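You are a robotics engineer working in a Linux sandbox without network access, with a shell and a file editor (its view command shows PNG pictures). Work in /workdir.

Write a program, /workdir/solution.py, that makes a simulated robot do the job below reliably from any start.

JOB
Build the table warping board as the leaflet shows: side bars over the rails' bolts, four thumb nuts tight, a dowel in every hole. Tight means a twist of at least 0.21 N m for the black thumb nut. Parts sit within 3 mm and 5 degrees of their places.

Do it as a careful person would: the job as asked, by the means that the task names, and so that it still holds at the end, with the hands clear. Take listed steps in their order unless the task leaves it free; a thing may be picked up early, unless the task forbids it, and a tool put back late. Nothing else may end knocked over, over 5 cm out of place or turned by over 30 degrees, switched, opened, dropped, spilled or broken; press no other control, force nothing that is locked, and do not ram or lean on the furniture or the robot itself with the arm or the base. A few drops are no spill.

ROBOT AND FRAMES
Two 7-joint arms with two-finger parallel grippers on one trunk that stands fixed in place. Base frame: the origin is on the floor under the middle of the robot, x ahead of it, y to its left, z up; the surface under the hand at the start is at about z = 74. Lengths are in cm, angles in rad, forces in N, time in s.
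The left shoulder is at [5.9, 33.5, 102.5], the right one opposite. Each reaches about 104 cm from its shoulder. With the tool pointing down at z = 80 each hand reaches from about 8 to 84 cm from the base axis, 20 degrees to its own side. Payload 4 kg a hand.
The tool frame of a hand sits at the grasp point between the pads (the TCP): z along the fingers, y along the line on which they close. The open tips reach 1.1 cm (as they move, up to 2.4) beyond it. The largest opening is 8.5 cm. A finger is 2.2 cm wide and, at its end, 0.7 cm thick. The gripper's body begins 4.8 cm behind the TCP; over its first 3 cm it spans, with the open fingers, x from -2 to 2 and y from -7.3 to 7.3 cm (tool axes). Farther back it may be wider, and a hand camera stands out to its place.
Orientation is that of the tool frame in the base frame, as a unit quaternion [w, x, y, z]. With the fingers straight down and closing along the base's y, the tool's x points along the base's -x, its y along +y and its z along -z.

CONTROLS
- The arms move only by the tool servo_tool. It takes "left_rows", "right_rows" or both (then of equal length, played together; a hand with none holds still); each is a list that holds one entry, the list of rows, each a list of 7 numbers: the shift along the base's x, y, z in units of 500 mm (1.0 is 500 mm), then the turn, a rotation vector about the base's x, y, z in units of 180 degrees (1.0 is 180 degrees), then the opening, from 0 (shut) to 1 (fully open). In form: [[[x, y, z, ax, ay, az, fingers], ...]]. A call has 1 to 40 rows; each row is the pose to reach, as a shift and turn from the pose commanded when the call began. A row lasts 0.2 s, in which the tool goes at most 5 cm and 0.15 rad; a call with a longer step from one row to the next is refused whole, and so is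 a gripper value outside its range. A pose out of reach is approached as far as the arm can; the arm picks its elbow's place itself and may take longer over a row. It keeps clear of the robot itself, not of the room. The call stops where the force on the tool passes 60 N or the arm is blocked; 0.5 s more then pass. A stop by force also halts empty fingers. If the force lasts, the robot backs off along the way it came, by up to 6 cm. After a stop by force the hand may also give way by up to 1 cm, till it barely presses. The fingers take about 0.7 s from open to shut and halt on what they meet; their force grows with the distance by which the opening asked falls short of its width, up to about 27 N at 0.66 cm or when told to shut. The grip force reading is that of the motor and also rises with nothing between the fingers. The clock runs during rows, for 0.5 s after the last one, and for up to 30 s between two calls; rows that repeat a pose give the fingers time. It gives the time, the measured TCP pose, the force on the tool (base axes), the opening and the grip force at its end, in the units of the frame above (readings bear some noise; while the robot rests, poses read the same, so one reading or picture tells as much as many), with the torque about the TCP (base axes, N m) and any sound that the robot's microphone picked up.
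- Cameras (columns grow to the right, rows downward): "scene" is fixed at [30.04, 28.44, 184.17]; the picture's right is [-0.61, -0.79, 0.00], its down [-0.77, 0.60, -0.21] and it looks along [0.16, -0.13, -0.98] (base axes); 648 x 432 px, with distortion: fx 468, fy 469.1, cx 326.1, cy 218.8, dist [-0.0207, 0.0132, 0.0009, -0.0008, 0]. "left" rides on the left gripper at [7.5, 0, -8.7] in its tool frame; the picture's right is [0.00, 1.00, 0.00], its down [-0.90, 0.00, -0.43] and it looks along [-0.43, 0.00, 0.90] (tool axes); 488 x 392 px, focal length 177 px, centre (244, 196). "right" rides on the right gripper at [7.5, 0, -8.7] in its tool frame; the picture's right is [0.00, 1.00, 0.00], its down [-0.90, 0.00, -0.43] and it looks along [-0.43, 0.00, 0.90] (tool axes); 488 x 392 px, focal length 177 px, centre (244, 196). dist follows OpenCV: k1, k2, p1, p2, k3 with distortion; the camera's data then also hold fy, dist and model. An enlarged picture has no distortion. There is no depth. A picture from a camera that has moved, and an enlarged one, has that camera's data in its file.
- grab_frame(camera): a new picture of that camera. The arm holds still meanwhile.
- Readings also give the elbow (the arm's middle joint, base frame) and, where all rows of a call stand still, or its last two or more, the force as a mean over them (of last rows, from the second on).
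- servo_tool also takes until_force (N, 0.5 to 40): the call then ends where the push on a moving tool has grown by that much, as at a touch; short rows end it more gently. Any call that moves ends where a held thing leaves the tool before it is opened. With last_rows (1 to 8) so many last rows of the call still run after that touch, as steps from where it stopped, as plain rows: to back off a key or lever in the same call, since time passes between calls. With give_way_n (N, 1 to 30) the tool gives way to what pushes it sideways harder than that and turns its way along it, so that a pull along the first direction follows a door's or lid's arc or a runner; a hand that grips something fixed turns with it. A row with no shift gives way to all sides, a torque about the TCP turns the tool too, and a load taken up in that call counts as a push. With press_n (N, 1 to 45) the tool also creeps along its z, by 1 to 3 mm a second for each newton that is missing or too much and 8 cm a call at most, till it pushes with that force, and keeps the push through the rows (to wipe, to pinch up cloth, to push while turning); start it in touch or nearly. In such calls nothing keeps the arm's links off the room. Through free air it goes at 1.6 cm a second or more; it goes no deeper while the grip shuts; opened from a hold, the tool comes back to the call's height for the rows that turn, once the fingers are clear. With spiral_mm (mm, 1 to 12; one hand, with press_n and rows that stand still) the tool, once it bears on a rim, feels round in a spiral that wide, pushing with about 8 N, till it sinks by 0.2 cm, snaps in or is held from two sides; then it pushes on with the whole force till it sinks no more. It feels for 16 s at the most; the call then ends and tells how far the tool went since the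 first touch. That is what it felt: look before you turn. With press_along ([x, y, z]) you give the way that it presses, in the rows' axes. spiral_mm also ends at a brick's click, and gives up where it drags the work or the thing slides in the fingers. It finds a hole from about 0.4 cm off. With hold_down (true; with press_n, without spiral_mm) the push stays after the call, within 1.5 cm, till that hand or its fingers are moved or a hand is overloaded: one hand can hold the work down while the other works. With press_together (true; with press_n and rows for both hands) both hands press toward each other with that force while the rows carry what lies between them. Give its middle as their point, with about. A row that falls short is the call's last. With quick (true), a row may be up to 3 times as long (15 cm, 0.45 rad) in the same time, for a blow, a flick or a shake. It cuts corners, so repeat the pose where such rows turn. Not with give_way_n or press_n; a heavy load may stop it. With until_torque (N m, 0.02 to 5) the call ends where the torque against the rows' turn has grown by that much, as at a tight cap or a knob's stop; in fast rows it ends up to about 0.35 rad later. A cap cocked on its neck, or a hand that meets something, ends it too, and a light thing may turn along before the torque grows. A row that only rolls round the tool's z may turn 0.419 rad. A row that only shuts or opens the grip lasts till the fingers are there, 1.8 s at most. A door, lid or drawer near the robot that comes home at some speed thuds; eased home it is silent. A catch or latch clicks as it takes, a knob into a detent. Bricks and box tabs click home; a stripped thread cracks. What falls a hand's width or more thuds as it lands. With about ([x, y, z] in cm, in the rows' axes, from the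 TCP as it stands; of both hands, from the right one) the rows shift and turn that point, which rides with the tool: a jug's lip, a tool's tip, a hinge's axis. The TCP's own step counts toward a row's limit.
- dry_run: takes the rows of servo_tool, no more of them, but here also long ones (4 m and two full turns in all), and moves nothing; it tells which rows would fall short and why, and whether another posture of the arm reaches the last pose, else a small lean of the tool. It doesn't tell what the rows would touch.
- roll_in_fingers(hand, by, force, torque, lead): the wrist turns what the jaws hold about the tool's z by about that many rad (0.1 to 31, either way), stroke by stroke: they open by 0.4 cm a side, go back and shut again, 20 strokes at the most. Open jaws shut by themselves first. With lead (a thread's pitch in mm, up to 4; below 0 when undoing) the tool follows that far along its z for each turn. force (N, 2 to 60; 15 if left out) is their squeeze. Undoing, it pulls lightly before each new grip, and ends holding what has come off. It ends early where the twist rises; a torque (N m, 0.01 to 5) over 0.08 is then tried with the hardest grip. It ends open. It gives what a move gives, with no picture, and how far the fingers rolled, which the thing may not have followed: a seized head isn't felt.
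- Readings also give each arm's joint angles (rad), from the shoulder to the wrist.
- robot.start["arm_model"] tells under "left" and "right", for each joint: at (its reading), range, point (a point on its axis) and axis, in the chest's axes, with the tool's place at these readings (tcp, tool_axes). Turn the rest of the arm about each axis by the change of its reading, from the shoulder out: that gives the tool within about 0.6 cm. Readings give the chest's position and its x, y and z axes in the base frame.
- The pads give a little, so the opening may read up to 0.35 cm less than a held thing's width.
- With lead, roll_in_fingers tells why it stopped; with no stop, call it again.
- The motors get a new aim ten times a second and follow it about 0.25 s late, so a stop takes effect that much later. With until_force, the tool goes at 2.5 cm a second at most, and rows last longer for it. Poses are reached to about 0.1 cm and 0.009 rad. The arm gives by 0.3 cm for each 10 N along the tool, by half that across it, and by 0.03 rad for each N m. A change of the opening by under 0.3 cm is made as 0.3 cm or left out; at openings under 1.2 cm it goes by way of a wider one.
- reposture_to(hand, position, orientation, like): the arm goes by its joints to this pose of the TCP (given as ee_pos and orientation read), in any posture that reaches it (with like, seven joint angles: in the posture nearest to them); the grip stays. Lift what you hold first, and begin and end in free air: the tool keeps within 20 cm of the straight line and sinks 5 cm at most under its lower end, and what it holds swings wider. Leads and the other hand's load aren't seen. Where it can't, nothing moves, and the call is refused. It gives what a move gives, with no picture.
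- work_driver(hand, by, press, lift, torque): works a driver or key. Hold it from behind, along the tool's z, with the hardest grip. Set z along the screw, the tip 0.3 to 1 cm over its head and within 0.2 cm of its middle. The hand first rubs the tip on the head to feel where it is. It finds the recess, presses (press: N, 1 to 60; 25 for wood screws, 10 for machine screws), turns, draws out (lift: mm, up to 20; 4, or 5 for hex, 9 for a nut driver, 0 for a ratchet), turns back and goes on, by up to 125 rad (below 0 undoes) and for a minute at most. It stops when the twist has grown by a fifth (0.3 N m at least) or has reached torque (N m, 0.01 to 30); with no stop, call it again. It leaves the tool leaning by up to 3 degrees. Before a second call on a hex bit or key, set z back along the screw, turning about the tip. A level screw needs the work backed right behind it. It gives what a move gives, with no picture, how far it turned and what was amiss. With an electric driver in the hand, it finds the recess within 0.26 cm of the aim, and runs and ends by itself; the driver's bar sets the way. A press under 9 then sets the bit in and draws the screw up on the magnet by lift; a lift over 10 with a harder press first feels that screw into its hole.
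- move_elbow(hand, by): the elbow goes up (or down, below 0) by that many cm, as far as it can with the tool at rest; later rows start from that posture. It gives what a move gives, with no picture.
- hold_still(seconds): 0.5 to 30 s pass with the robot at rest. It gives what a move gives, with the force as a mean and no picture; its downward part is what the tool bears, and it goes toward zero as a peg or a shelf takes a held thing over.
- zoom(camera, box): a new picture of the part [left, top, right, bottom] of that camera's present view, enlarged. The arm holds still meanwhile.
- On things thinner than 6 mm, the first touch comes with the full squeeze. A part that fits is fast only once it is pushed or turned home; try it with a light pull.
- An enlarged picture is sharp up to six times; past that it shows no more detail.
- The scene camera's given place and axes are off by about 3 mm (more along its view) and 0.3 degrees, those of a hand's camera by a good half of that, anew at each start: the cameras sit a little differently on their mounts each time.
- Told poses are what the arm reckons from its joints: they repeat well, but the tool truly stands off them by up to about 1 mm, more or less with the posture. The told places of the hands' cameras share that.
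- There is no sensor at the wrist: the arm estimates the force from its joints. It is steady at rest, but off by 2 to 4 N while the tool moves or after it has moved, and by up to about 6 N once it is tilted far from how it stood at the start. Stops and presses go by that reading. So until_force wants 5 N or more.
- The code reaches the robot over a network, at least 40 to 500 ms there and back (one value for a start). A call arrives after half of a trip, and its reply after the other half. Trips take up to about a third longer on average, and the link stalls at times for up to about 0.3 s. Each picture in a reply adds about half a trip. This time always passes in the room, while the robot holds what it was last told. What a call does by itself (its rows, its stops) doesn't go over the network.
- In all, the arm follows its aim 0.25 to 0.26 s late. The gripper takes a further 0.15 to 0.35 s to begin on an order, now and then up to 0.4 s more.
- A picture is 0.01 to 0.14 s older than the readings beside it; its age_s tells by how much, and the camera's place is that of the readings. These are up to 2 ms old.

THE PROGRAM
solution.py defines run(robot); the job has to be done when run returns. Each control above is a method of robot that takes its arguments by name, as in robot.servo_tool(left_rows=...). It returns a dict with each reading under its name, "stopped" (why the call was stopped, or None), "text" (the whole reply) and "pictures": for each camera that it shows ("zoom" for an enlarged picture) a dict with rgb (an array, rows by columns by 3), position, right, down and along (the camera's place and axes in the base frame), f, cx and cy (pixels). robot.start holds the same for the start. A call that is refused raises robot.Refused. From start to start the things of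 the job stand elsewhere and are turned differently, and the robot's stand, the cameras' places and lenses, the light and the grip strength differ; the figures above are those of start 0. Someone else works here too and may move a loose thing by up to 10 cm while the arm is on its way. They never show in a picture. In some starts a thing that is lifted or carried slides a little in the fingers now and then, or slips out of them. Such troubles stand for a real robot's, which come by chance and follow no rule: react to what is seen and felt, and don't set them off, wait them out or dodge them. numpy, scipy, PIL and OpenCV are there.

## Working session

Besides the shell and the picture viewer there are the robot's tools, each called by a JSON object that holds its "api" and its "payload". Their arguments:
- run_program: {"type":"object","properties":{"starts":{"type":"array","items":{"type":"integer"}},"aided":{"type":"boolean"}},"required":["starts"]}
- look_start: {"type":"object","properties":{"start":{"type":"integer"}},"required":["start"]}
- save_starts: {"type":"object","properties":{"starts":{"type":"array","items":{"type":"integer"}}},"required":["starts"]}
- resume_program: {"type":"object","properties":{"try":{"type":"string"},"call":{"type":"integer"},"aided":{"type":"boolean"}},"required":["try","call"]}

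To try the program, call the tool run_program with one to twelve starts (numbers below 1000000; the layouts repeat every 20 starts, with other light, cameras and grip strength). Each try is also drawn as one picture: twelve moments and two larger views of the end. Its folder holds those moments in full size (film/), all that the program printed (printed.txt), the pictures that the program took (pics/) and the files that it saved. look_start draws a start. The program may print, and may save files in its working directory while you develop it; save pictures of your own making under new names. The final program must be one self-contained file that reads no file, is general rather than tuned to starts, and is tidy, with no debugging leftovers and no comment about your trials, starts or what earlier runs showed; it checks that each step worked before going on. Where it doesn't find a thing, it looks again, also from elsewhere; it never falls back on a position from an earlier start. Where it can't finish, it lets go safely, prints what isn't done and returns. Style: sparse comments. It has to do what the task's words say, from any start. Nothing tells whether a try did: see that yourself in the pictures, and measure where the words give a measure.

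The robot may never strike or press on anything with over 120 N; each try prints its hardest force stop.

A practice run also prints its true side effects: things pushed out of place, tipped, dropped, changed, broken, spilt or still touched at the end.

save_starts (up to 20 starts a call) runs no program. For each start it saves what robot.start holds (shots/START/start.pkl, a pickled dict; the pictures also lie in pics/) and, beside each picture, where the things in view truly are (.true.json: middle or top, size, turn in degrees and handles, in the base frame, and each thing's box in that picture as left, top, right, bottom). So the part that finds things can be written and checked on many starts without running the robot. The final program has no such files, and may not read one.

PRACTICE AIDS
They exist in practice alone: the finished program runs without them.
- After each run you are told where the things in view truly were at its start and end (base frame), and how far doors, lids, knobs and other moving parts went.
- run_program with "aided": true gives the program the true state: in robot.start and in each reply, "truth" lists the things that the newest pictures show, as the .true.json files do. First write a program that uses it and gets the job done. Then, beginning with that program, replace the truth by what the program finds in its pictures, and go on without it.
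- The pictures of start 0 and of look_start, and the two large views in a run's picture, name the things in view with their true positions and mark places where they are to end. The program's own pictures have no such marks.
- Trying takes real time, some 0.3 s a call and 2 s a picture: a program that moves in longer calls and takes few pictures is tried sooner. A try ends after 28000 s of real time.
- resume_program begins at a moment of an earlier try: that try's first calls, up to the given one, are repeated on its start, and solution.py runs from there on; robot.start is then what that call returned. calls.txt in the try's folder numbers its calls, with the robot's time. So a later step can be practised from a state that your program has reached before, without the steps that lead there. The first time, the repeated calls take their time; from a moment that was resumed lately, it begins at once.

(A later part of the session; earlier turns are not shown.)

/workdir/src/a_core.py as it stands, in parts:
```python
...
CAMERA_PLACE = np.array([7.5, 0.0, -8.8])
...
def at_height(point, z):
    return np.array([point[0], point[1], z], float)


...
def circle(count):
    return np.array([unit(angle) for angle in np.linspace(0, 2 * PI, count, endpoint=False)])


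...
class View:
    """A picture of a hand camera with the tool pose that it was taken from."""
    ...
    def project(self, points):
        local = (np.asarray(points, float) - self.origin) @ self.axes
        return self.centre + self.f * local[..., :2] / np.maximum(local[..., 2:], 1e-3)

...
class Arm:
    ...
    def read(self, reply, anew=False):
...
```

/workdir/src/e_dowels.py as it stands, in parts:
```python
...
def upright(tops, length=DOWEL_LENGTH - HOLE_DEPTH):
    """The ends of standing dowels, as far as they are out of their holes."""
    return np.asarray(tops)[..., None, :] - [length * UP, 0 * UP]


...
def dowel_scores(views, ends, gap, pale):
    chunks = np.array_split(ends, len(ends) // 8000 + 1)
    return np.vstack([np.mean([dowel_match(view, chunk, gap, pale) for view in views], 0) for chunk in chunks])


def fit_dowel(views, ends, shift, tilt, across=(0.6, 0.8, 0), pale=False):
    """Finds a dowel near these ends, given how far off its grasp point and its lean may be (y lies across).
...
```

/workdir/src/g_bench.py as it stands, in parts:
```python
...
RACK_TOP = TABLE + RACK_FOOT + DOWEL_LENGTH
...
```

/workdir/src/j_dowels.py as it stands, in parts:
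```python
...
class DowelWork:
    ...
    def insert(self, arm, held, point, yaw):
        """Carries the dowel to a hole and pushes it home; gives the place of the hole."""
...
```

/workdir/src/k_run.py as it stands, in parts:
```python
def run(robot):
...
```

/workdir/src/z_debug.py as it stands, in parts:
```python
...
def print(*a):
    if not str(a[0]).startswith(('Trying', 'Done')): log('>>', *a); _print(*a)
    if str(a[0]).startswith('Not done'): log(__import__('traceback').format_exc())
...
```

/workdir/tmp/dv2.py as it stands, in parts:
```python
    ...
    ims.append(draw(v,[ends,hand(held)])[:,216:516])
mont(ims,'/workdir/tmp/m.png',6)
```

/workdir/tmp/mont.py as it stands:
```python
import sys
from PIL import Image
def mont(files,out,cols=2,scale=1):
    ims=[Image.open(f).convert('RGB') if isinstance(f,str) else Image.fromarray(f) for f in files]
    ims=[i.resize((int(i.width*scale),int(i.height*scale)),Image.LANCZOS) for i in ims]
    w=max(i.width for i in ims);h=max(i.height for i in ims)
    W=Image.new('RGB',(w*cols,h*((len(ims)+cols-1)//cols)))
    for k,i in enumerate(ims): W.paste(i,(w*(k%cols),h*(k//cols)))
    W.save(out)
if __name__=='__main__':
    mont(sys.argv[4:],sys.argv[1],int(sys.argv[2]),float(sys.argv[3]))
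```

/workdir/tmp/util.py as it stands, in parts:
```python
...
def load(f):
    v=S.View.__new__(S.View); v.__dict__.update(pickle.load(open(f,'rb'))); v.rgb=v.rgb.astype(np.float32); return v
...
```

View /workdir/runs/040_start231/film.png

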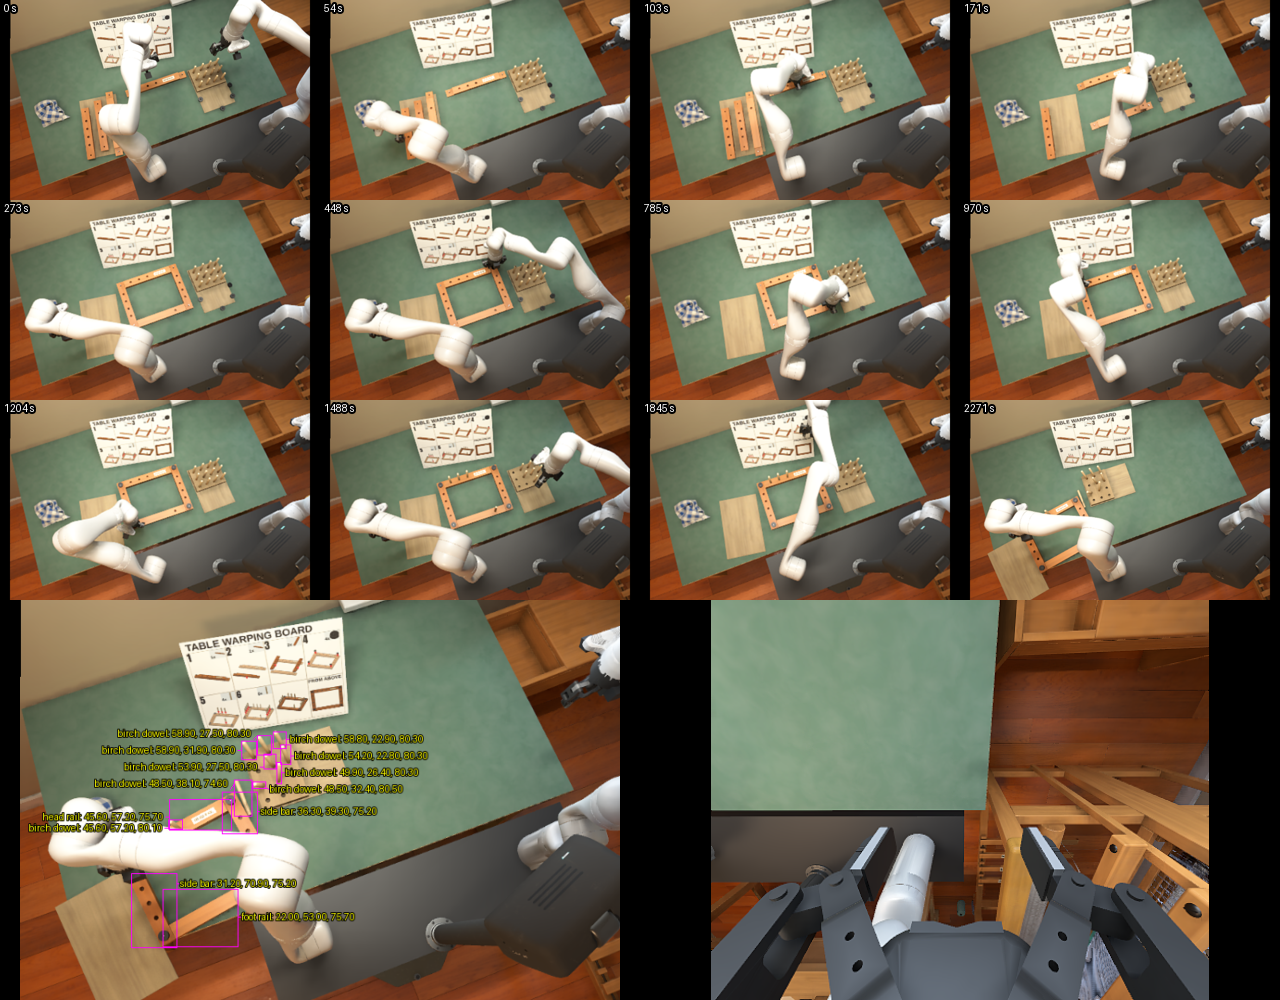

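View /workdir/runs/040_start227/film.png

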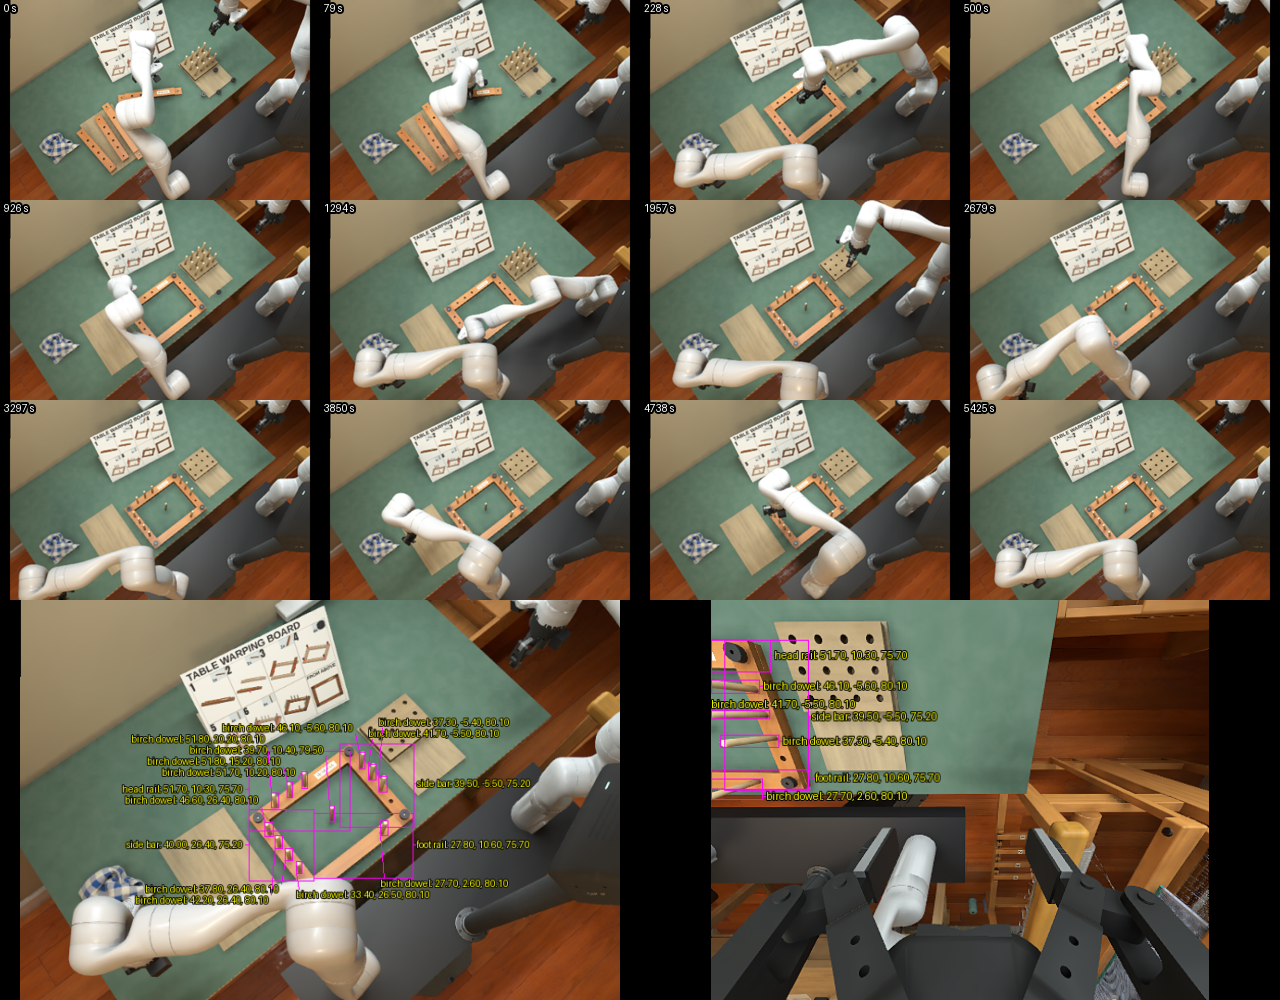

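```bash
cd /workdir; ls runs/040_start231 runs/040_start231/film; ls runs/040_start231/pics | wc -l; ls runs/040_start231/pics | tail -30; tail -5 runs/040_start231/calls.txt
```

```text
runs/040_start231:
calls.txt
film
film.png
pics
printed.txt
solution.py

runs/040_start231/film:
00_0s.png
01_54s.png
02_103s.png
03_171s.png
04_273s.png
05_448s.png
06_785s.png
07_970s.png
08_1204s.png
09_1488s.png
10_1845s.png
11_2271s.png
636
956_zoom.json
956_zoom.png
963_zoom.json
963_zoom.png
965_zoom.json
965_zoom.png
967_zoom.json
967_zoom.png
969_zoom.json
969_zoom.png
971_zoom.json
971_zoom.png
973_zoom.json
973_zoom.png
975_zoom.json
975_zoom.png
977_zoom.json
977_zoom.png
979_zoom.json
979_zoom.png
981_zoom.json
981_zoom.png
983_zoom.json
983_zoom.png
985_zoom.json
985_zoom.png
987_zoom.json
987_zoom.png
989_zoom.json
989_zoom.png
918 2261.2 s servo_tool
919 2261.3 s zoom
920 2263.3 s servo_tool
921 2263.5 s zoom
922 2270.8 s servo_tool
```

```bash
cd /workdir && cat runs/040_start231/pics/989_zoom.json; cat > tmp/pl.py <<'EOF'
import sys, glob, json, re, os
import numpy as np
def pics(run):
    r, s = run.split('.')
    fs = glob.glob(f'/workdir/runs/{int(r):03d}_start{s}/pics/*.json')
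    return sorted(fs, key=lambda f: int(os.path.basename(f).split('_')[0]))
if __name__ == '__main__':
    a, b = int(sys.argv[2]), int(sys.argv[3])
    for f in pics(sys.argv[1]):
        n = int(os.path.basename(f).split('_')[0])
        if a <= n <= b:
            d = json.load(open(f))
            print(os.path.basename(f)[:-5], np.round(d['position'], 1).tolist(), round(d['f']), end=' | ')
EOF
cat > tmp/pm.py <<'EOF'
# pm.py RUN.START COLS SCALE id id ...
import sys, os, cv2, numpy as np
sys.path.insert(0, '/workdir/tmp')
from pl import pics
fs = {int(os.path.basename(f).split('_')[0]): f for f in pics(sys.argv[1])}
cols, sc = int(sys.argv[2]), float(sys.argv[3])
ids = []
for a in sys.argv[4:]:
    if '-' in a:
        lo, hi = map(int, a.split('-')); ids += [k for k in fs if lo <= k <= hi]
    else: ids.append(int(a))
ims = []
for k in ids:
    im = cv2.resize(cv2.imread(fs[k][:-5] + '.png'), (int(488 * sc), int(392 * sc)), interpolation=cv2.INTER_AREA)
    cv2.putText(im, str(k), (4, 16), 0, 0.55, (0, 255, 255), 2); ims.append(im)
while len(ims) % cols: ims.append(0 * ims[0])
cv2.imwrite('/workdir/tmp/m.png', np.vstack([np.hstack(ims[k:k + cols]) for k in range(0, len(ims), cols)]))
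EOF
python3 tmp/pl.py 40.231 690 990; echo; awk '$1>=600 && $1<=922 && $1%10==0' runs/040_start231/calls.txt | tr '\n' ';'
```

```text
{"position": [47.18, 20.04, 112.18], "right": [-0.0203, -0.9998, 0.0004], "down": [-0.9027, 0.0186, 0.43], "along": [-0.4299, 0.0084, -0.9028], "f": 216.1, "cx": 245.6, "cy": 239.0, "age_s": 0.121}690_zoom [43.6, 27.4, 112.8] 375 | 693_zoom [49.3, -7.2, 112.8] 361 | 696_zoom [46.1, -17.4, 112.8] 366 | 698_zoom [38.8, -5.3, 112.8] 365 | 700_zoom [55.8, -18.3, 112.7] 367 | 702_zoom [50.1, -27.4, 112.8] 367 | 704_zoom [46.0, -14.0, 112.8] 368 | 706_zoom [45.3, -13.3, 112.8] 369 | 708_zoom [41.4, -23.1, 112.8] 368 | 710_zoom [35.0, -10.8, 112.8] 368 | 712_zoom [70.0, -18.8, 112.6] 356 | 714_zoom [63.7, -27.3, 112.7] 365 | 716_zoom [60.4, -13.7, 112.8] 366 | 718_zoom [73.9, 0.6, 100.3] 567 | 720_zoom [70.0, -9.2, 100.3] 468 | 722_zoom [63.6, 3.4, 100.3] 467 | 725_zoom [55.6, 12.7, 112.9] 381 | 727_zoom [45.4, 9.2, 112.8] 373 | 729_zoom [50.9, 22.2, 112.8] 373 | 731_zoom [61.3, 32.9, 106.4] 543 | 733_zoom [53.2, 26.0, 106.4] 422 | 735_zoom [53.4, 40.0, 106.4] 421 | 737_zoom [43.2, 12.0, 112.8] 363 | 739_zoom [32.7, 9.9, 112.8] 366 | 741_zoom [39.8, 22.1, 112.8] 367 | 743_zoom [69.6, 13.1, 112.9] 368 | 745_zoom [59.9, 9.0, 112.9] 369 | 747_zoom [64.2, 22.4, 112.9] 369 | 750_zoom [70.8, -2.2, 104.9] 566 | 752_zoom [60.6, -4.5, 104.9] 426 | 754_zoom [67.3, 7.9, 104.9] 428 | 758_zoom [56.0, -43.1, 112.7] 354 | 760_zoom [46.7, -48.6, 112.8] 364 | 762_zoom [49.3, -34.7, 112.8] 364 | 765_zoom [55.8, 46.6, 112.8] 362 | 767_zoom [49.7, 37.8, 112.9] 366 | 769_zoom [46.2, 51.3, 112.8] 367 | 771_zoom [69.8, 46.2, 112.8] 356 | 773_zoom [63.4, 37.7, 112.9] 364 | 775_zoom [60.7, 51.5, 112.9] 364 | 777_zoom [45.3, 52.6, 112.8] 372 | 779_zoom [41.2, 42.8, 112.9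] 369 | 783_zoom [35.2, 55.4, 112.8] 370 | 785_zoom [54.8, 71.7, 112.7] 352 | 787_zoom [52.7, 61.2, 112.8] 361 | 789_zoom [44.0, 72.3, 112.9] 363 | 792_zoom [49.0, -15.9, 99.5] 925 | 794_zoom [47.2, 20.2, 112.2] 351 | 796_zoom [56.0, 36.1, 109.1] 683 | 798_zoom [48.4, 28.8, 109.1] 529 | 800_zoom [47.7, 42.7, 109.1] 527 | 803_zoom [49.2, -9.7, 113.6] 385 | 805_zoom [45.7, -19.6, 113.5] 372 | 808_zoom [38.9, -7.4, 113.5] 373 | 811_zoom [48.8, 18.1, 112.8] 392 | 813_zoom [38.9, 14.2, 112.8] 375 | 815_zoom [43.7, 27.3, 112.9] 375 | 818_zoom [49.3, -7.2, 112.7] 359 | 820_zoom [46.0, -17.4, 112.7] 367 | 822_zoom [38.6, -5.3, 112.8] 366 | 824_zoom [55.7, -18.2, 112.8] 367 | 826_zoom [50.2, -27.3, 112.7] 369 | 828_zoom [46.1, -13.9, 112.7] 367 | 830_zoom [45.4, -13.3, 112.8] 370 | 832_zoom [41.5, -23.1, 112.8] 367 | 834_zoom [35.0, -10.8, 112.8] 368 | 836_zoom [69.9, -18.7, 112.7] 358 | 838_zoom [63.6, -27.3, 112.8] 365 | 840_zoom [60.4, -13.7, 112.7] 366 | 842_zoom [73.9, 0.7, 100.1] 564 | 844_zoom [70.0, -9.1, 100.1] 468 | 846_zoom [63.6, 3.4, 100.1] 466 | 849_zoom [55.5, 12.7, 112.8] 380 | 851_zoom [45.4, 9.2, 112.8] 372 | 853_zoom [50.9, 22.2, 112.8] 372 | 855_zoom [61.3, 32.9, 106.3] 542 | 857_zoom [53.4, 26.1, 106.3] 421 | 859_zoom [53.4, 40.1, 106.3] 423 | 861_zoom [43.1, 11.9, 112.8] 364 | 864_zoom [32.7, 9.9, 112.8] 366 | 866_zoom [39.8, 22.1, 112.8] 366 | 868_zoom [69.7, 13.2, 112.8] 368 | 870_zoom [59.9, 9.0, 112.9] 369 | 872_zoom [64.2, 22.3, 112.9] 370 | 874_zoom [70.9, -2.2, 104.9] 568 | 876_zoom [60.5, -4.5, 104.8] 429 | 878_zoom [67.2, 7.8, 104.7] 428 | 882_zoom [56.0, -43.1, 112.7] 353 | 884_zoom [46.7, -48.5, 112.8] 363 | 886_zoom [49.3, -34.9, 112.8] 364 | 889_zoom [55.8, 46.4, 112.8] 361 | 891_zoom [49.8, 37.7, 112.8] 366 | 893_zoom [46.2, 51.3, 112.8] 367 |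 895_zoom [69.8, 46.3, 112.9] 358 | 897_zoom [63.4, 37.8, 112.8] 363 | 899_zoom [60.7, 51.5, 112.9] 364 | 901_zoom [45.4, 52.6, 112.8] 373 | 903_zoom [41.2, 42.8, 112.8] 368 | 905_zoom [35.1, 55.4, 112.8] 369 | 907_zoom [54.7, 71.6, 112.9] 352 | 909_zoom [52.7, 61.3, 112.8] 362 | 911_zoom [44.1, 72.4, 112.8] 363 | 913_zoom [60.8, 79.6, 107.1] 547 | 915_zoom [59.2, 69.1, 106.9] 423 | 917_zoom [50.2, 79.8, 106.9] 422 | 920_zoom [53.6, -20.3, 99.4] 924 | 928_zoom [54.7, 29.7, 95.6] 591 | 932_zoom [58.0, 35.9, 95.5] 1064 | 940_zoom [57.5, 28.6, 94.1] 534 | 944_zoom [60.2, 34.8, 94.7] 1063 | 952_zoom [60.0, 28.1, 93.0] 520 | 956_zoom [62.4, 34.3, 93.5] 1064 | 963_zoom [47.2, 20.0, 112.2] 349 | 965_zoom [47.2, 20.0, 112.1] 214 | 967_zoom [47.2, 20.0, 112.1] 348 | 969_zoom [47.2, 20.0, 112.1] 214 | 971_zoom [47.2, 20.0, 112.1] 348 | 973_zoom [47.2, 20.0, 112.1] 214 | 975_zoom [47.2, 20.0, 112.1] 348 | 977_zoom [47.2, 20.0, 112.1] 214 | 979_zoom [47.1, 20.0, 112.2] 353 | 981_zoom [47.1, 20.0, 112.2] 218 | 983_zoom [47.1, 20.0, 112.2] 353 | 985_zoom [47.2, 20.0, 112.2] 216 | 987_zoom [47.2, 20.0, 112.2] 351 | 989_zoom [47.2, 20.0, 112.2] 216 | 
600 1689.8 s zoom;610 1713.4 s servo_tool;620 1725.2 s zoom;630 1742.5 s zoom;640 1756.8 s zoom;650 1778.2 s zoom;660 1801.8 s servo_tool;670 1818.4 s servo_tool;680 1832.4 s servo_tool;690 1854.1 s servo_tool;700 1868.7 s zoom;710 1881.8 s zoom;720 1903.4 s zoom;730 1928.9 s servo_tool;740 1942.0 s zoom;750 1960.4 s servo_tool;760 1978.5 s zoom;770 2001.1 s zoom;780 2017.9 s zoom;790 2041.9 s servo_tool;800 2057.4 s servo_tool;810 2076.6 s servo_tool;820 2093.4 s servo_tool;830 2107.8 s zoom;840 2124.7 s zoom;850 2143.0 s zoom;860 2163.8 s zoom;870 2174.4 s servo_tool;880 2200.8 s servo_tool;890 2212.5 s servo_tool;900 2227.5 s servo_tool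;910 2247.3 s servo_tool;920 2263.3 s servo_tool;
```

```bash
cd /workdir && python3 tmp/pl.py 40.231 480 690; python3 tmp/pm.py 40.231 4 0.7 792 803 805 808 920 928 932 940 944 952 956 963
```

```text
481_zoom [44.3, -11.4, 99.5] 926 | 488_zoom [55.4, 18.0, 95.4] 601 | 493_zoom [61.5, 18.0, 97.2] 1062 | 500_zoom [62.4, 17.9, 98.6] 1019 | 503_zoom [45.6, -6.2, 99.5] 941 | 510_zoom [40.3, 22.4, 95.4] 604 | 514_zoom [34.0, 17.6, 97.0] 1063 | 522_zoom [34.5, 18.5, 99.4] 1062 | 527_zoom [53.8, -15.5, 99.4] 924 | 529_zoom [47.2, 19.9, 112.2] 350 | 531_zoom [56.1, 36.1, 109.2] 685 | 533_zoom [48.4, 28.7, 109.2] 524 | 535_zoom [47.8, 42.7, 109.2] 528 | 538_zoom [49.3, -9.5, 113.4] 382 | 540_zoom [45.7, -19.7, 113.5] 373 | 543_zoom [38.8, -7.3, 113.6] 373 | 547_zoom [53.8, -15.6, 99.5] 927 | 549_zoom [47.1, 20.0, 112.1] 349 | 551_zoom [56.1, 36.2, 109.1] 685 | 553_zoom [48.4, 28.7, 109.1] 528 | 555_zoom [47.7, 42.8, 109.1] 528 | 558_zoom [49.2, -9.6, 113.6] 383 | 560_zoom [45.7, -19.5, 113.6] 372 | 562_zoom [38.9, -7.5, 113.5] 373 | 565_zoom [48.8, 18.1, 112.8] 393 | 567_zoom [38.9, 14.2, 112.9] 376 | 569_zoom [43.7, 27.3, 112.8] 375 | 572_zoom [53.8, -7.3, 112.7] 364 | 574_zoom [50.2, -17.3, 112.7] 367 | 576_zoom [43.3, -5.0, 112.8] 368 | 578_zoom [55.7, -18.3, 112.8] 367 | 580_zoom [50.2, -27.3, 112.8] 368 | 582_zoom [46.0, -13.9, 112.8] 368 | 584_zoom [69.8, -18.6, 112.9] 361 | 586_zoom [63.7, -27.2, 112.8] 364 | 588_zoom [60.4, -13.8, 112.7] 365 | 591_zoom [45.3, -13.5, 112.8] 370 | 593_zoom [41.4, -23.2, 112.8] 368 | 595_zoom [35.0, -10.7, 112.8] 368 | 598_zoom [55.5, 12.7, 112.9] 380 | 600_zoom [45.5, 9.2, 112.8] 372 | 602_zoom [50.8, 22.1, 112.8] 373 | 604_zoom [61.4, 33.0, 106.3] 541 | 606_zoom [53.3, 26.1, 106.4] 421 | 608_zoom [53.4, 40.0, 106.4] 422 | 610_zoom [61.3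, 33.0, 106.4] 544 | 612_zoom [53.2, 26.1, 106.4] 422 | 614_zoom [53.4, 40.0, 106.4] 421 | 616_zoom [69.8, 13.1, 112.8] 366 | 618_zoom [59.9, 8.9, 112.8] 369 | 620_zoom [64.3, 22.3, 112.8] 369 | 622_zoom [70.9, -2.1, 105.1] 568 | 624_zoom [60.4, -4.3, 105.1] 428 | 626_zoom [67.2, 8.0, 105.0] 429 | 628_zoom [43.2, 12.1, 112.8] 364 | 630_zoom [32.8, 9.9, 112.8] 365 | 632_zoom [39.8, 22.1, 112.8] 366 | 635_zoom [55.8, -43.2, 112.8] 354 | 637_zoom [46.8, -48.6, 112.7] 366 | 639_zoom [49.4, -34.9, 112.7] 365 | 643_zoom [55.8, 46.6, 112.9] 363 | 645_zoom [49.8, 37.7, 112.8] 366 | 647_zoom [46.3, 51.1, 112.8] 366 | 649_zoom [69.9, 46.2, 112.9] 358 | 651_zoom [63.3, 37.8, 112.9] 364 | 653_zoom [60.7, 51.5, 112.9] 365 | 655_zoom [45.4, 52.6, 112.8] 371 | 657_zoom [41.2, 42.8, 112.8] 370 | 659_zoom [35.1, 55.4, 112.8] 369 | 661_zoom [54.7, 71.7, 112.8] 352 | 663_zoom [52.7, 61.2, 112.9] 362 | 665_zoom [44.1, 72.3, 112.8] 363 | 668_zoom [49.1, -15.9, 99.6] 931 | 670_zoom [47.1, 19.9, 112.1] 349 | 672_zoom [56.0, 36.2, 109.2] 685 | 674_zoom [48.4, 28.7, 109.2] 531 | 676_zoom [47.7, 42.8, 109.1] 525 | 679_zoom [49.2, -9.5, 113.5] 382 | 681_zoom [45.6, -19.5, 113.5] 372 | 683_zoom [38.8, -7.4, 113.6] 372 | 686_zoom [48.8, 18.2, 112.8] 391 | 688_zoom [38.9, 14.2, 112.9] 375 | 690_zoom [43.6, 27.4, 112.8] 375 | 
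```

View /workdir/tmp/m.png

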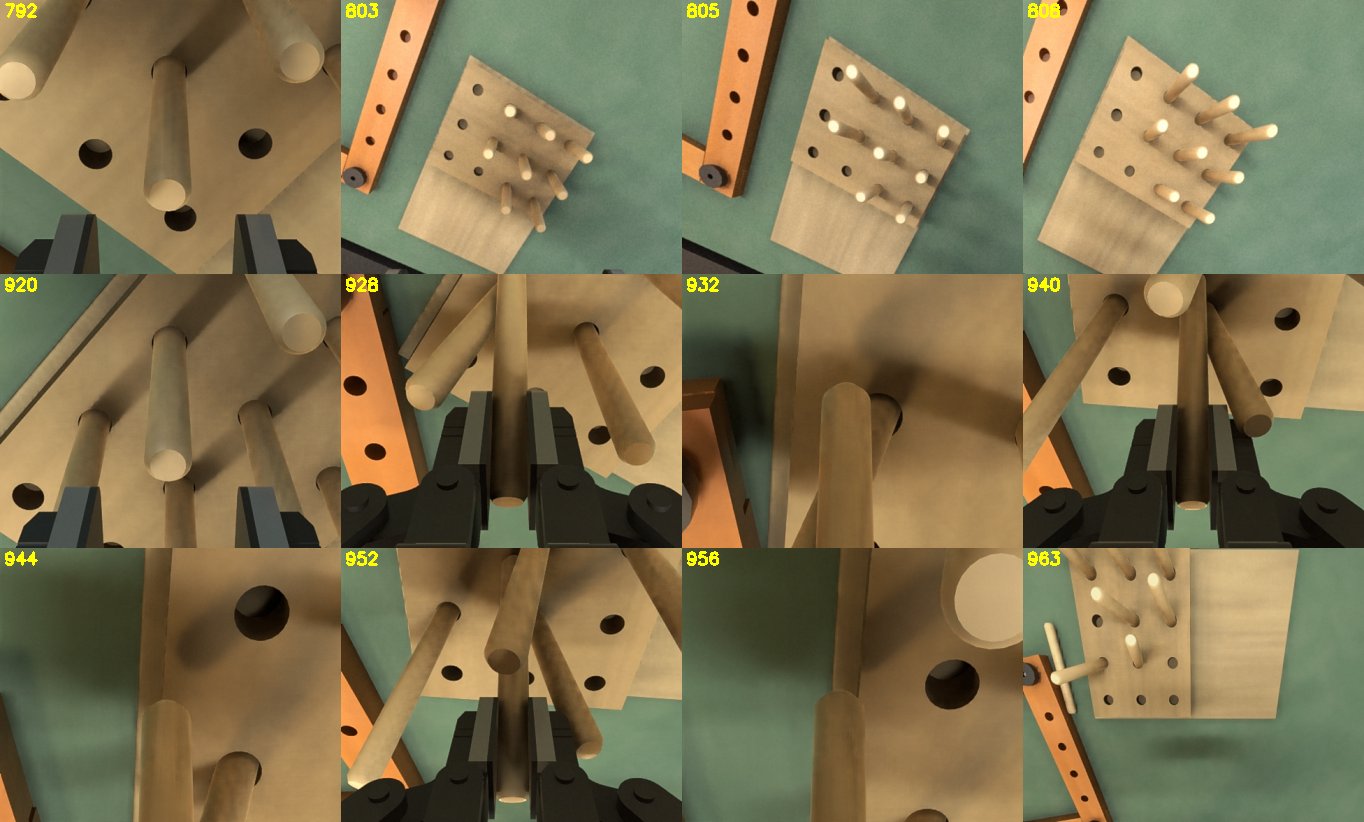

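```bash
cd /workdir && cat tmp/util.py | head -50; cat > tmp/pv.py <<'EOF'
import sys, os, json, cv2, numpy as np, glob
sys.path.insert(0, '/workdir/tmp')
from pl import pics
np.set_printoptions(suppress=True, precision=2, linewidth=200)
def log(*a): print(*a)
exec(''.join(open(f).read() for f in sorted(glob.glob('/workdir/src/[a-y]_*.py'))))
def pview(run, k, mount=np.zeros(6)):
    f = [f for f in pics(run) if int(os.path.basename(f).split('_')[0]) == k][0]
    d = json.load(open(f)); d['rgb'] = cv2.imread(f[:-5] + '.png')[..., ::-1]
    v = View(d, np.zeros(3), np.zeros(6))
    return View(d, np.array(d['position']) - v.tool @ CAMERA_PLACE, mount)
def draw(v, pts, col=(255, 0, 255), im=None):
    im = np.ascontiguousarray(v.rgb.astype(np.uint8)[..., ::-1]) if im is None else im
    for p in v.project(np.reshape(pts, (-1, 3))): cv2.circle(im, tuple(int(c) for c in p), 2, col, -1)
    return im
EOF
python3 - <<'EOF'
import sys; sys.path.insert(0, '/workdir/tmp')
from pv import *
ims = []
for k in (481, 503, 527, 547, 668, 792, 920):
    v = pview('40.231', k)
    top = at_height(v.tcp, RACK_TOP)
    ends, shown = fit_dowel([v], upright(top), (0.3, 0.3, 0.03), 0.05, pale=True)
    print(k, top, ends[1] - top, ends[0] - upright(top)[0], shown, dowel_scores([v], ends[None], 0.12, False)[0])
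    ims.append(draw(v, ends, (0, 255, 0), draw(v, upright(top))))
ims.append(ims[0] * 0)
cv2.imwrite('/workdir/tmp/m.png', cv2.resize(np.vstack([np.hstack(ims[:4]), np.hstack(ims[4:])]), None, fx=0.75, fy=0.75))
EOF
```

```text
import pickle,glob,sys,numpy as np,cv2
sys.path.insert(0,'/workdir/tmp')
from mont import mont
import importlib.util,types
S=types.ModuleType('S')
exec(''.join(open(f).read() for f in sorted(glob.glob('/workdir/src/[a-y]_*.py'))),S.__dict__)
S.log=print
np.set_printoptions(suppress=True,precision=3,linewidth=180)
def rdir(n):
    n=str(n); r,_,s=n.partition('.')
    return sorted(glob.glob(f'/workdir/runs/{int(r):03d}_'+(f'start{s}' if s else '*')))[0]
def load(f):
    v=S.View.__new__(S.View); v.__dict__.update(pickle.load(open(f,'rb'))); v.rgb=v.rgb.astype(np.float32); return v
def view(n,i): return load(glob.glob(rdir(n)+f'/v{i:03d}*.pkl')[0])
def views(n,ids=None):
    fs=sorted(glob.glob(rdir(n)+'/v[0-9]*.pkl'))
    return [load(f) for i,f in enumerate(fs) if ids is None or i in ids]
def u8(x): return np.clip(np.nan_to_num(x),0,255).astype(np.uint8)
if __name__=='__main__':
    n=sys.argv[1]; ids=[int(a) for a in sys.argv[3:]]
    ims=[]
    for i in ids:
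        im=u8(view(n,i).rgb); cv2.putText(im,str(i),(5,15),0,0.5,(255,255,0)); ims.append(im)
    mont(ims,'/workdir/tmp/m.png',int(sys.argv[2]))
481 [39.44 -5.65 85.8 ] [-0.01  0.03 -0.01] [0.88 0.99 0.08] [0.23 0.57 1.  ] [0.14 0.05 0.96]
503 [ 39.38 -10.42  85.8 ] [0.05 0.17 0.02] [0.08 0.21 0.02] [0.65 0.14 1.  ] [0.69 0.57 0.63]
527 [ 48.47 -10.15  85.8 ] [ 0.1   0.22 -0.02] [-0.99 -1.1   0.13] [0.   0.45 0.84] [0.1  0.21 0.55]
547 [ 48.51 -10.18  85.8 ] [ 0.07  0.21 -0.02] [-1.06 -0.65  0.09] [0.   0.49 0.89] [0.11 0.2  0.55]
668 [ 44.13 -10.25  85.8 ] [-0.08  0.29 -0.03] [-1.3  -1.    0.15] [0.08 0.53 0.94] [0.1  0.19 0.5 ]
792 [ 44.07 -10.19  85.8 ] [-0.    0.23 -0.02] [-1.19 -0.73  0.11] [0.   0.54 0.98] [0.1  0.22 0.54]
920 [ 48.55 -14.69  85.8 ] [ 0.01  0.12 -0.01] [-0.13  1.04  0.04] [0.07 0.49 1.  ] [0.23 0.14 0.68]
```

View /workdir/tmp/m.png

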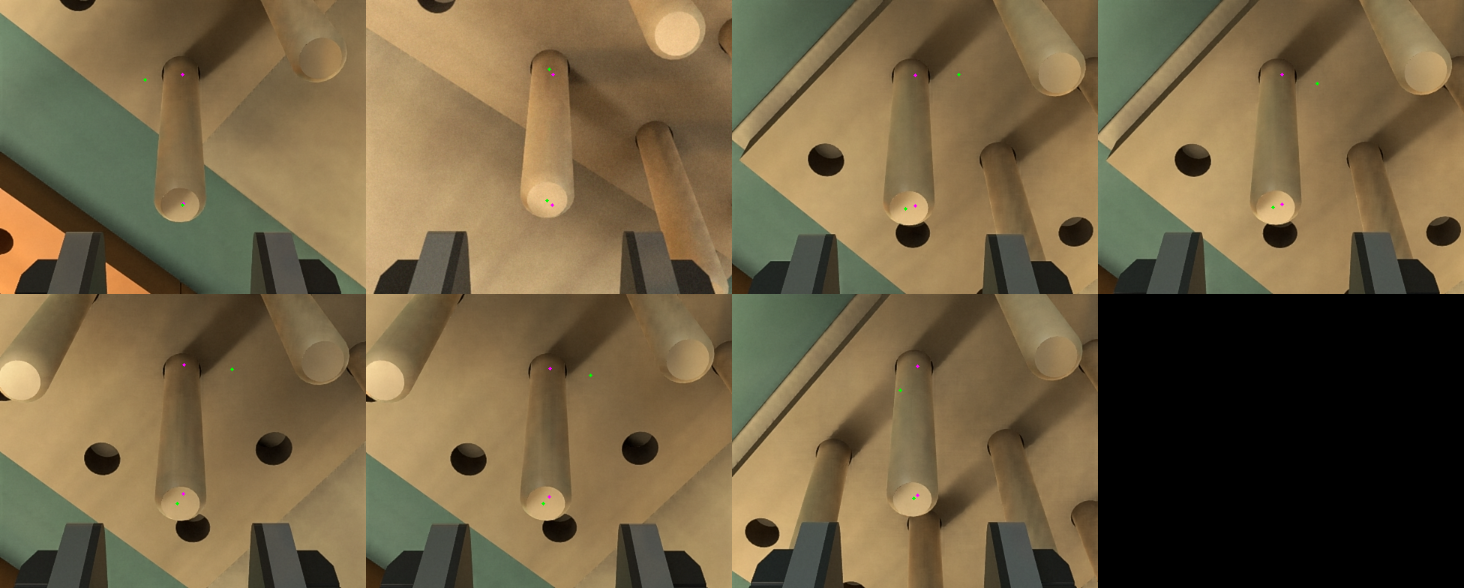

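```bash
cd /workdir && python3 - <<'EOF'
import sys; sys.path.insert(0, '/workdir/tmp')
from pl import *
out = []
for f in pics('40.227'):
    n = int(os.path.basename(f).split('_')[0]); d = json.load(open(f))
    if n > 380 and d['position'][2] < 101 and n < 1700: out.append(f"{n}:{np.round(d['position']).astype(int).tolist()}".replace(' ', ''))
print(' '.join(out))
EOF
```

```text
381:[23,-14,100] 382:[23,-15,100] 385:[35,-16,88] 392:[29,34,89] 397:[29,36,87] 438:[59,-21,99] 446:[54,14,95] 450:[58,19,97] 457:[59,18,99] 460:[56,-13,99] 467:[51,18,95] 471:[56,20,97] 478:[57,21,98] 480:[51,-13,100] 487:[50,16,95] 491:[57,15,97] 499:[57,15,98] 501:[51,-18,99] 509:[38,13,96] 513:[31,8,97] 520:[31,9,100] 524:[54,-26,100] 531:[51,19,95] 535:[53,25,97] 542:[54,25,99] 545:[59,-19,100] 552:[44,24,96] 557:[45,31,98] 564:[45,31,99] 567:[52,-23,99] 574:[42,26,95] 578:[41,32,97] 584:[42,26,95] 588:[41,32,97] 595:[41,33,98] 598:[56,-23,99] 606:[39,27,95] 610:[36,31,98] 619:[36,32,99] 622:[61,-23,99] 629:[50,5,95] 633:[52,-2,97] 645:[52,-1,100] 647:[52,-28,99] 654:[47,6,95] 658:[47,-2,97] 668:[47,-1,100] 670:[56,-28,99] 678:[44,6,95] 682:[42,-1,97] 696:[42,-1,98] 731:[38,10,100] 733:[39,0,100] 735:[28,8,100] 737:[38,10,100] 739:[39,0,100] 741:[28,8,100] 746:[41,10,88] 759:[45,7,100] 761:[34,6,100] 763:[42,17,100] 767:[41,7,91] 780:[44,16,99] 812:[44,16,99] 948:[61,-29,99] 955:[44,6,95] 959:[42,-1,97] 969:[43,-1,100] 1192:[60,70,100] 1433:[60,70,100] 1569:[73,-11,101] 1571:[67,-20,101] 1573:[63,-7,101] 1681:[60,70,100]
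```

```bash
cd /workdir && python3 tmp/pm.py 40.227 4 0.7 678 682 696 731 746 759 767 780 812 1192 1433 1569; python3 tmp/pl.py 40.227 696 860
```

```text
696_zoom [42.4, -0.9, 97.6] 949 | 699_zoom [43.8, 10.5, 111.9] 349 | 701_zoom [41.9, -1.8, 108.9] 685 | 703_zoom [40.4, -12.3, 108.9] 527 | 705_zoom [31.2, -1.6, 108.9] 528 | 707_zoom [54.9, -21.2, 113.5] 379 | 709_zoom [48.8, -30.0, 113.5] 371 | 711_zoom [45.5, -16.3, 113.5] 372 | 713_zoom [59.4, -28.7, 113.6] 370 | 715_zoom [52.1, -36.4, 113.6] 368 | 717_zoom [50.8, -22.3, 113.5] 368 | 719_zoom [43.3, 15.1, 112.7] 370 | 721_zoom [44.0, 4.4, 112.7] 368 | 723_zoom [32.8, 13.1, 112.8] 369 | 725_zoom [41.6, -1.7, 112.8] 350 | 727_zoom [40.3, -12.1, 112.7] 362 | 729_zoom [31.0, -1.7, 112.7] 362 | 731_zoom [38.0, 10.4, 99.9] 551 | 733_zoom [39.0, -0.1, 99.8] 422 | 735_zoom [27.5, 8.2, 99.8] 423 | 737_zoom [38.0, 10.4, 99.9] 550 | 739_zoom [38.9, -0.1, 99.8] 424 | 741_zoom [27.6, 8.2, 99.8] 422 | 746_zoom [40.6, 10.3, 87.8] 439 | 759_zoom [44.6, 6.9, 99.9] 552 | 761_zoom [34.0, 5.7, 100.0] 423 | 763_zoom [42.1, 17.2, 99.9] 424 | 767_zoom [41.3, 7.3, 90.8] 438 | 780_zoom [44.2, 16.2, 98.6] 931 | 783_zoom [43.6, 10.2, 112.0] 353 | 785_zoom [41.8, -1.7, 108.9] 686 | 787_zoom [40.4, -12.2, 108.9] 530 | 789_zoom [31.2, -1.6, 109.0] 530 | 793_zoom [55.0, -21.4, 113.6] 380 | 795_zoom [48.8, -30.1, 113.5] 372 | 797_zoom [45.4, -16.3, 113.5] 372 | 799_zoom [59.4, -28.4, 113.5] 369 | 801_zoom [52.1, -36.1, 113.5] 367 | 803_zoom [50.9, -22.2, 113.5] 367 | 805_zoom [43.3, 15.1, 112.7] 370 | 808_zoom [44.0, 4.4, 112.8] 368 | 810_zoom [32.9, 13.1, 112.8] 368 | 812_zoom [44.0, 16.3, 98.6] 928 | 815_zoom [43.7, 10.3, 112.0] 349 | 817_zoom [41.8, -1.7, 109.0] 687 | 819_zoom [40.5, -12.2, 109.0] 532 | 821_zoom [31.2, -1.6, 109.0] 528 | 823_zoom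 [54.8, -21.1, 113.5] 380 | 825_zoom [48.9, -29.9, 113.5] 370 | 827_zoom [45.4, -16.4, 113.6] 372 | 829_zoom [59.5, -28.8, 113.5] 368 | 831_zoom [52.1, -36.5, 113.6] 368 | 833_zoom [50.9, -22.4, 113.5] 368 | 835_zoom [43.2, 15.1, 112.7] 371 | 837_zoom [43.9, 4.5, 112.7] 368 | 839_zoom [32.9, 13.1, 112.8] 368 | 841_zoom [43.0, 15.2, 112.8] 352 | 843_zoom [43.8, 4.5, 112.7] 362 | 845_zoom [32.7, 13.0, 112.8] 363 | 849_zoom [55.5, 12.9, 112.8] 380 | 851_zoom [45.5, 9.3, 112.8] 371 | 853_zoom [50.8, 22.2, 112.8] 372 | 855_zoom [43.1, 11.9, 112.8] 362 | 857_zoom [32.8, 10.0, 112.8] 366 | 859_zoom [39.8, 22.1, 112.8] 367 | 
```

View /workdir/tmp/m.png

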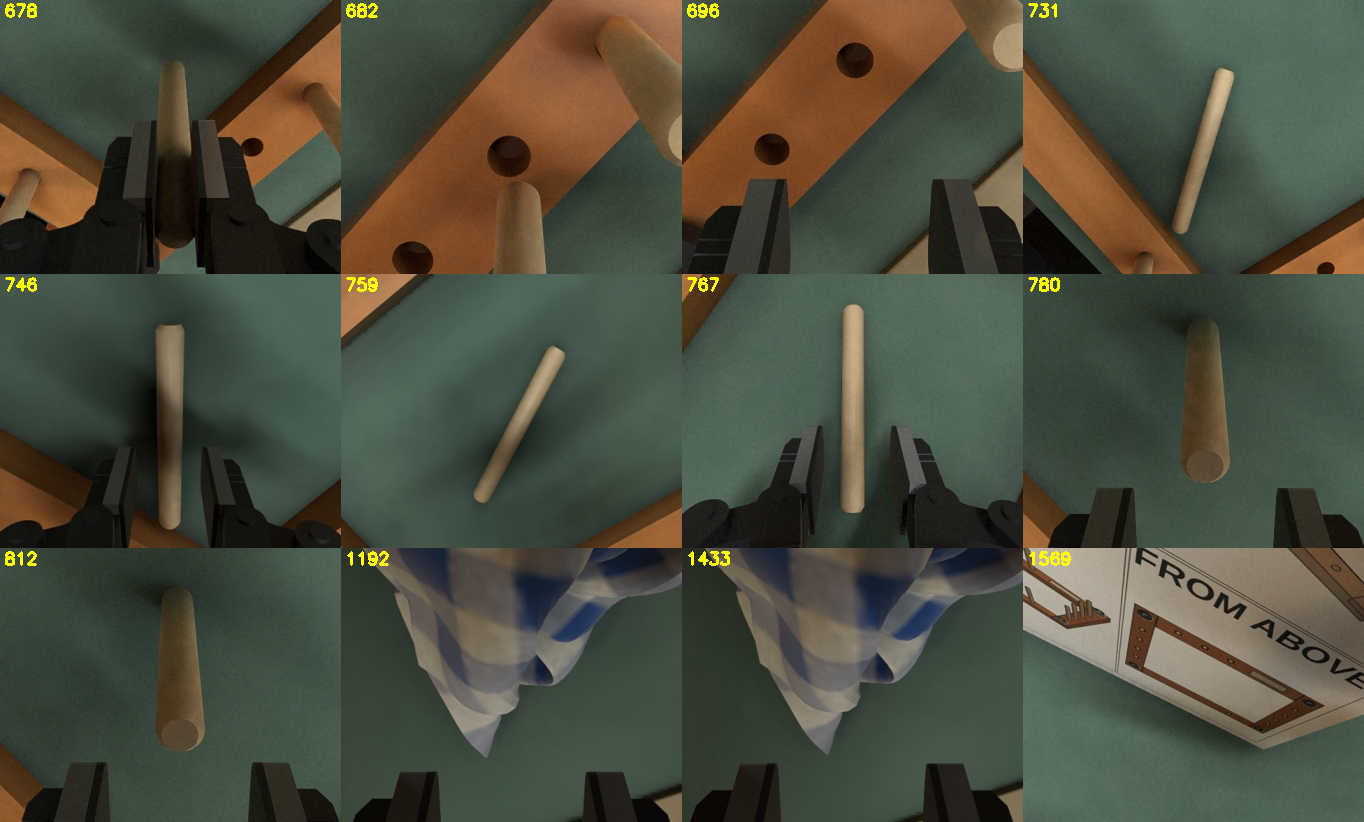

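```bash
cd /workdir
cat > tmp/stats.py <<'EOF'
import glob, re, sys, numpy as np, collections
lo = int(sys.argv[1]); hi = int(sys.argv[2]) if len(sys.argv) > 2 else 999
S = collections.defaultdict(list)
def nums(s): return [float(x) for x in re.findall(r'-?\d+\.?\d*(?:e-?\d+)?', s)]
for f in sorted(glob.glob('/workdir/runs/*/log.txt')):
    r, s = re.search(r'(\d+)_start(\d+)', f).groups()
    if not lo <= int(r) <= hi: continue
    v = None
    for l in open(f):
        if l.startswith('  view'): v = l.split()[1]
        if l.startswith('  '): continue
        n = nums(l); tag = f'{int(r)}.{s}:{v}'
        if l.startswith('shows'): S['shows>.5'].append((n[0], tag))
        elif l.startswith('held'): S['held>.5'].append((n[0], tag))
        elif l.startswith('follow'): S['follow>.65'].append((n[-1], tag))
        elif l.startswith('nut 2'): S['nut2>.68/.58'].append((n[-1], tag))
        elif l.startswith('nut 3'): S['nut3>.5'].append((n[-1], tag))
        elif l.startswith('bolt'): S['bolt>.5'].append((n[-1], tag))
        elif l.startswith('in hand') and l.count('[') == 2: S['nut in hand>.6'].append((n[4], tag))
        elif l.startswith('in hand'): S['dowel in hand>.45'].append((n[6], tag))
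        elif l.startswith('hole'): S['hole>.4'].append((n[-1], tag))
        elif l.startswith('stands'): S['stands side>.6'].append((n[6], tag)); S['stands top>.35'].append((n[8], tag))
        elif l.startswith('lies'): S['lies>.35'].append((n[6], tag))
        elif l.startswith('in rack') and len(n) >= 9: S['rack top'].append((n[8], tag))
for k, v in S.items():
    v.sort(); x = np.array([a for a, _ in v])
    print(k, len(v), 'pct', np.percentile(x, [2, 5, 15, 50]).round(2), ' '.join(f'{a:.2f}@{t}' for a, t in v[:int(sys.argv[3]) if len(sys.argv) > 3 else 7]))
EOF
python3 tmp/stats.py 31
```

```text
shows>.5 247 pct [0.97 0.99 0.99 1.  ] 0.82@33.9:35 0.96@34.3:29 0.96@39.103:28 0.96@39.103:48 0.97@39.103:31 0.97@39.103:34 0.97@39.103:37
held>.5 179 pct [0.86 0.87 0.93 0.96] 0.82@33.19:28 0.83@31.16:28 0.83@33.6:31 0.86@34.1:24 0.86@35.1:22 0.86@39.119:29 0.87@31.16:25
nut2>.68/.58 680 pct [0.25 0.33 0.47 0.88] 0.15@35.2:245 0.17@35.2:276 0.18@35.2:214 0.19@36.13:163 0.20@35.2:121 0.20@35.2:152 0.20@37.5:224
nut3>.5 326 pct [0.46 0.73 0.9  0.94] 0.00@32.17:64 0.00@34.1:78 0.00@36.1:96 0.08@34.13:106 0.25@34.2:85 0.37@36.13:139 0.39@35.2:89
nut in hand>.6 184 pct [0.83 0.86 0.94 0.98] 0.77@34.3:135 0.80@34.3:133 0.82@34.10:61 0.82@34.3:132 0.84@34.13:147 0.84@34.13:150 0.85@34.13:165
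bolt>.5 92 pct [0.78 0.81 0.84 0.88] 0.77@32.17:86 0.78@32.7:78 0.78@34.6:85 0.80@31.17:145 0.80@38.5:8 0.81@31.16:98 0.81@32.0:89
rack top 176 pct [0.   0.   0.93 1.  ] 0.00@32.7:119 0.00@32.7:130 0.00@32.7:141 0.00@32.7:152 0.00@32.7:163 0.00@32.7:174 0.00@32.7:185
dowel in hand>.45 158 pct [0.74 0.86 0.96 1.  ] 0.51@32.4:104 0.54@39.119:153 0.62@31.17:218 0.73@31.14:236 0.78@31.14:277 0.78@31.17:261 0.79@31.16:356
hole>.4 147 pct [0.9  0.95 1.   1.  ] 0.25@32.17:156 0.35@31.16:449 0.88@31.14:262 0.90@31.14:237 0.90@31.17:284 0.95@31.14:208 0.95@31.14:300
stands side>.6 309 pct [0.18 0.19 0.21 0.95] 0.03@31.16:535 0.14@32.17:318 0.15@39.103:403 0.15@39.119:191 0.17@31.17:290 0.17@32.17:374 0.18@31.14:193
stands top>.35 309 pct [0.01 0.01 0.11 0.78] 0.00@31.16:151 0.00@31.16:203 0.00@31.16:412 0.00@31.8:302 0.01@31.14:222 0.01@31.14:247 0.01@31.16:481
lies>.35 82 pct [0.28 0.75 1.   1.  ] 0.00@31.16:384 0.00@39.103:374 0.45@31.14:294 0.56@31.16:469 0.75@32.17:527 0.83@31.8:278 0.92@31.16:135
follow>.65 275 pct [0.82 0.83 0.87 0.92] 0.71@34.10:87 0.78@34.10:80 0.80@32.17:508 0.81@34.18:116 0.81@39.107:190 0.82@32.17:315 0.82@32.17:371
```

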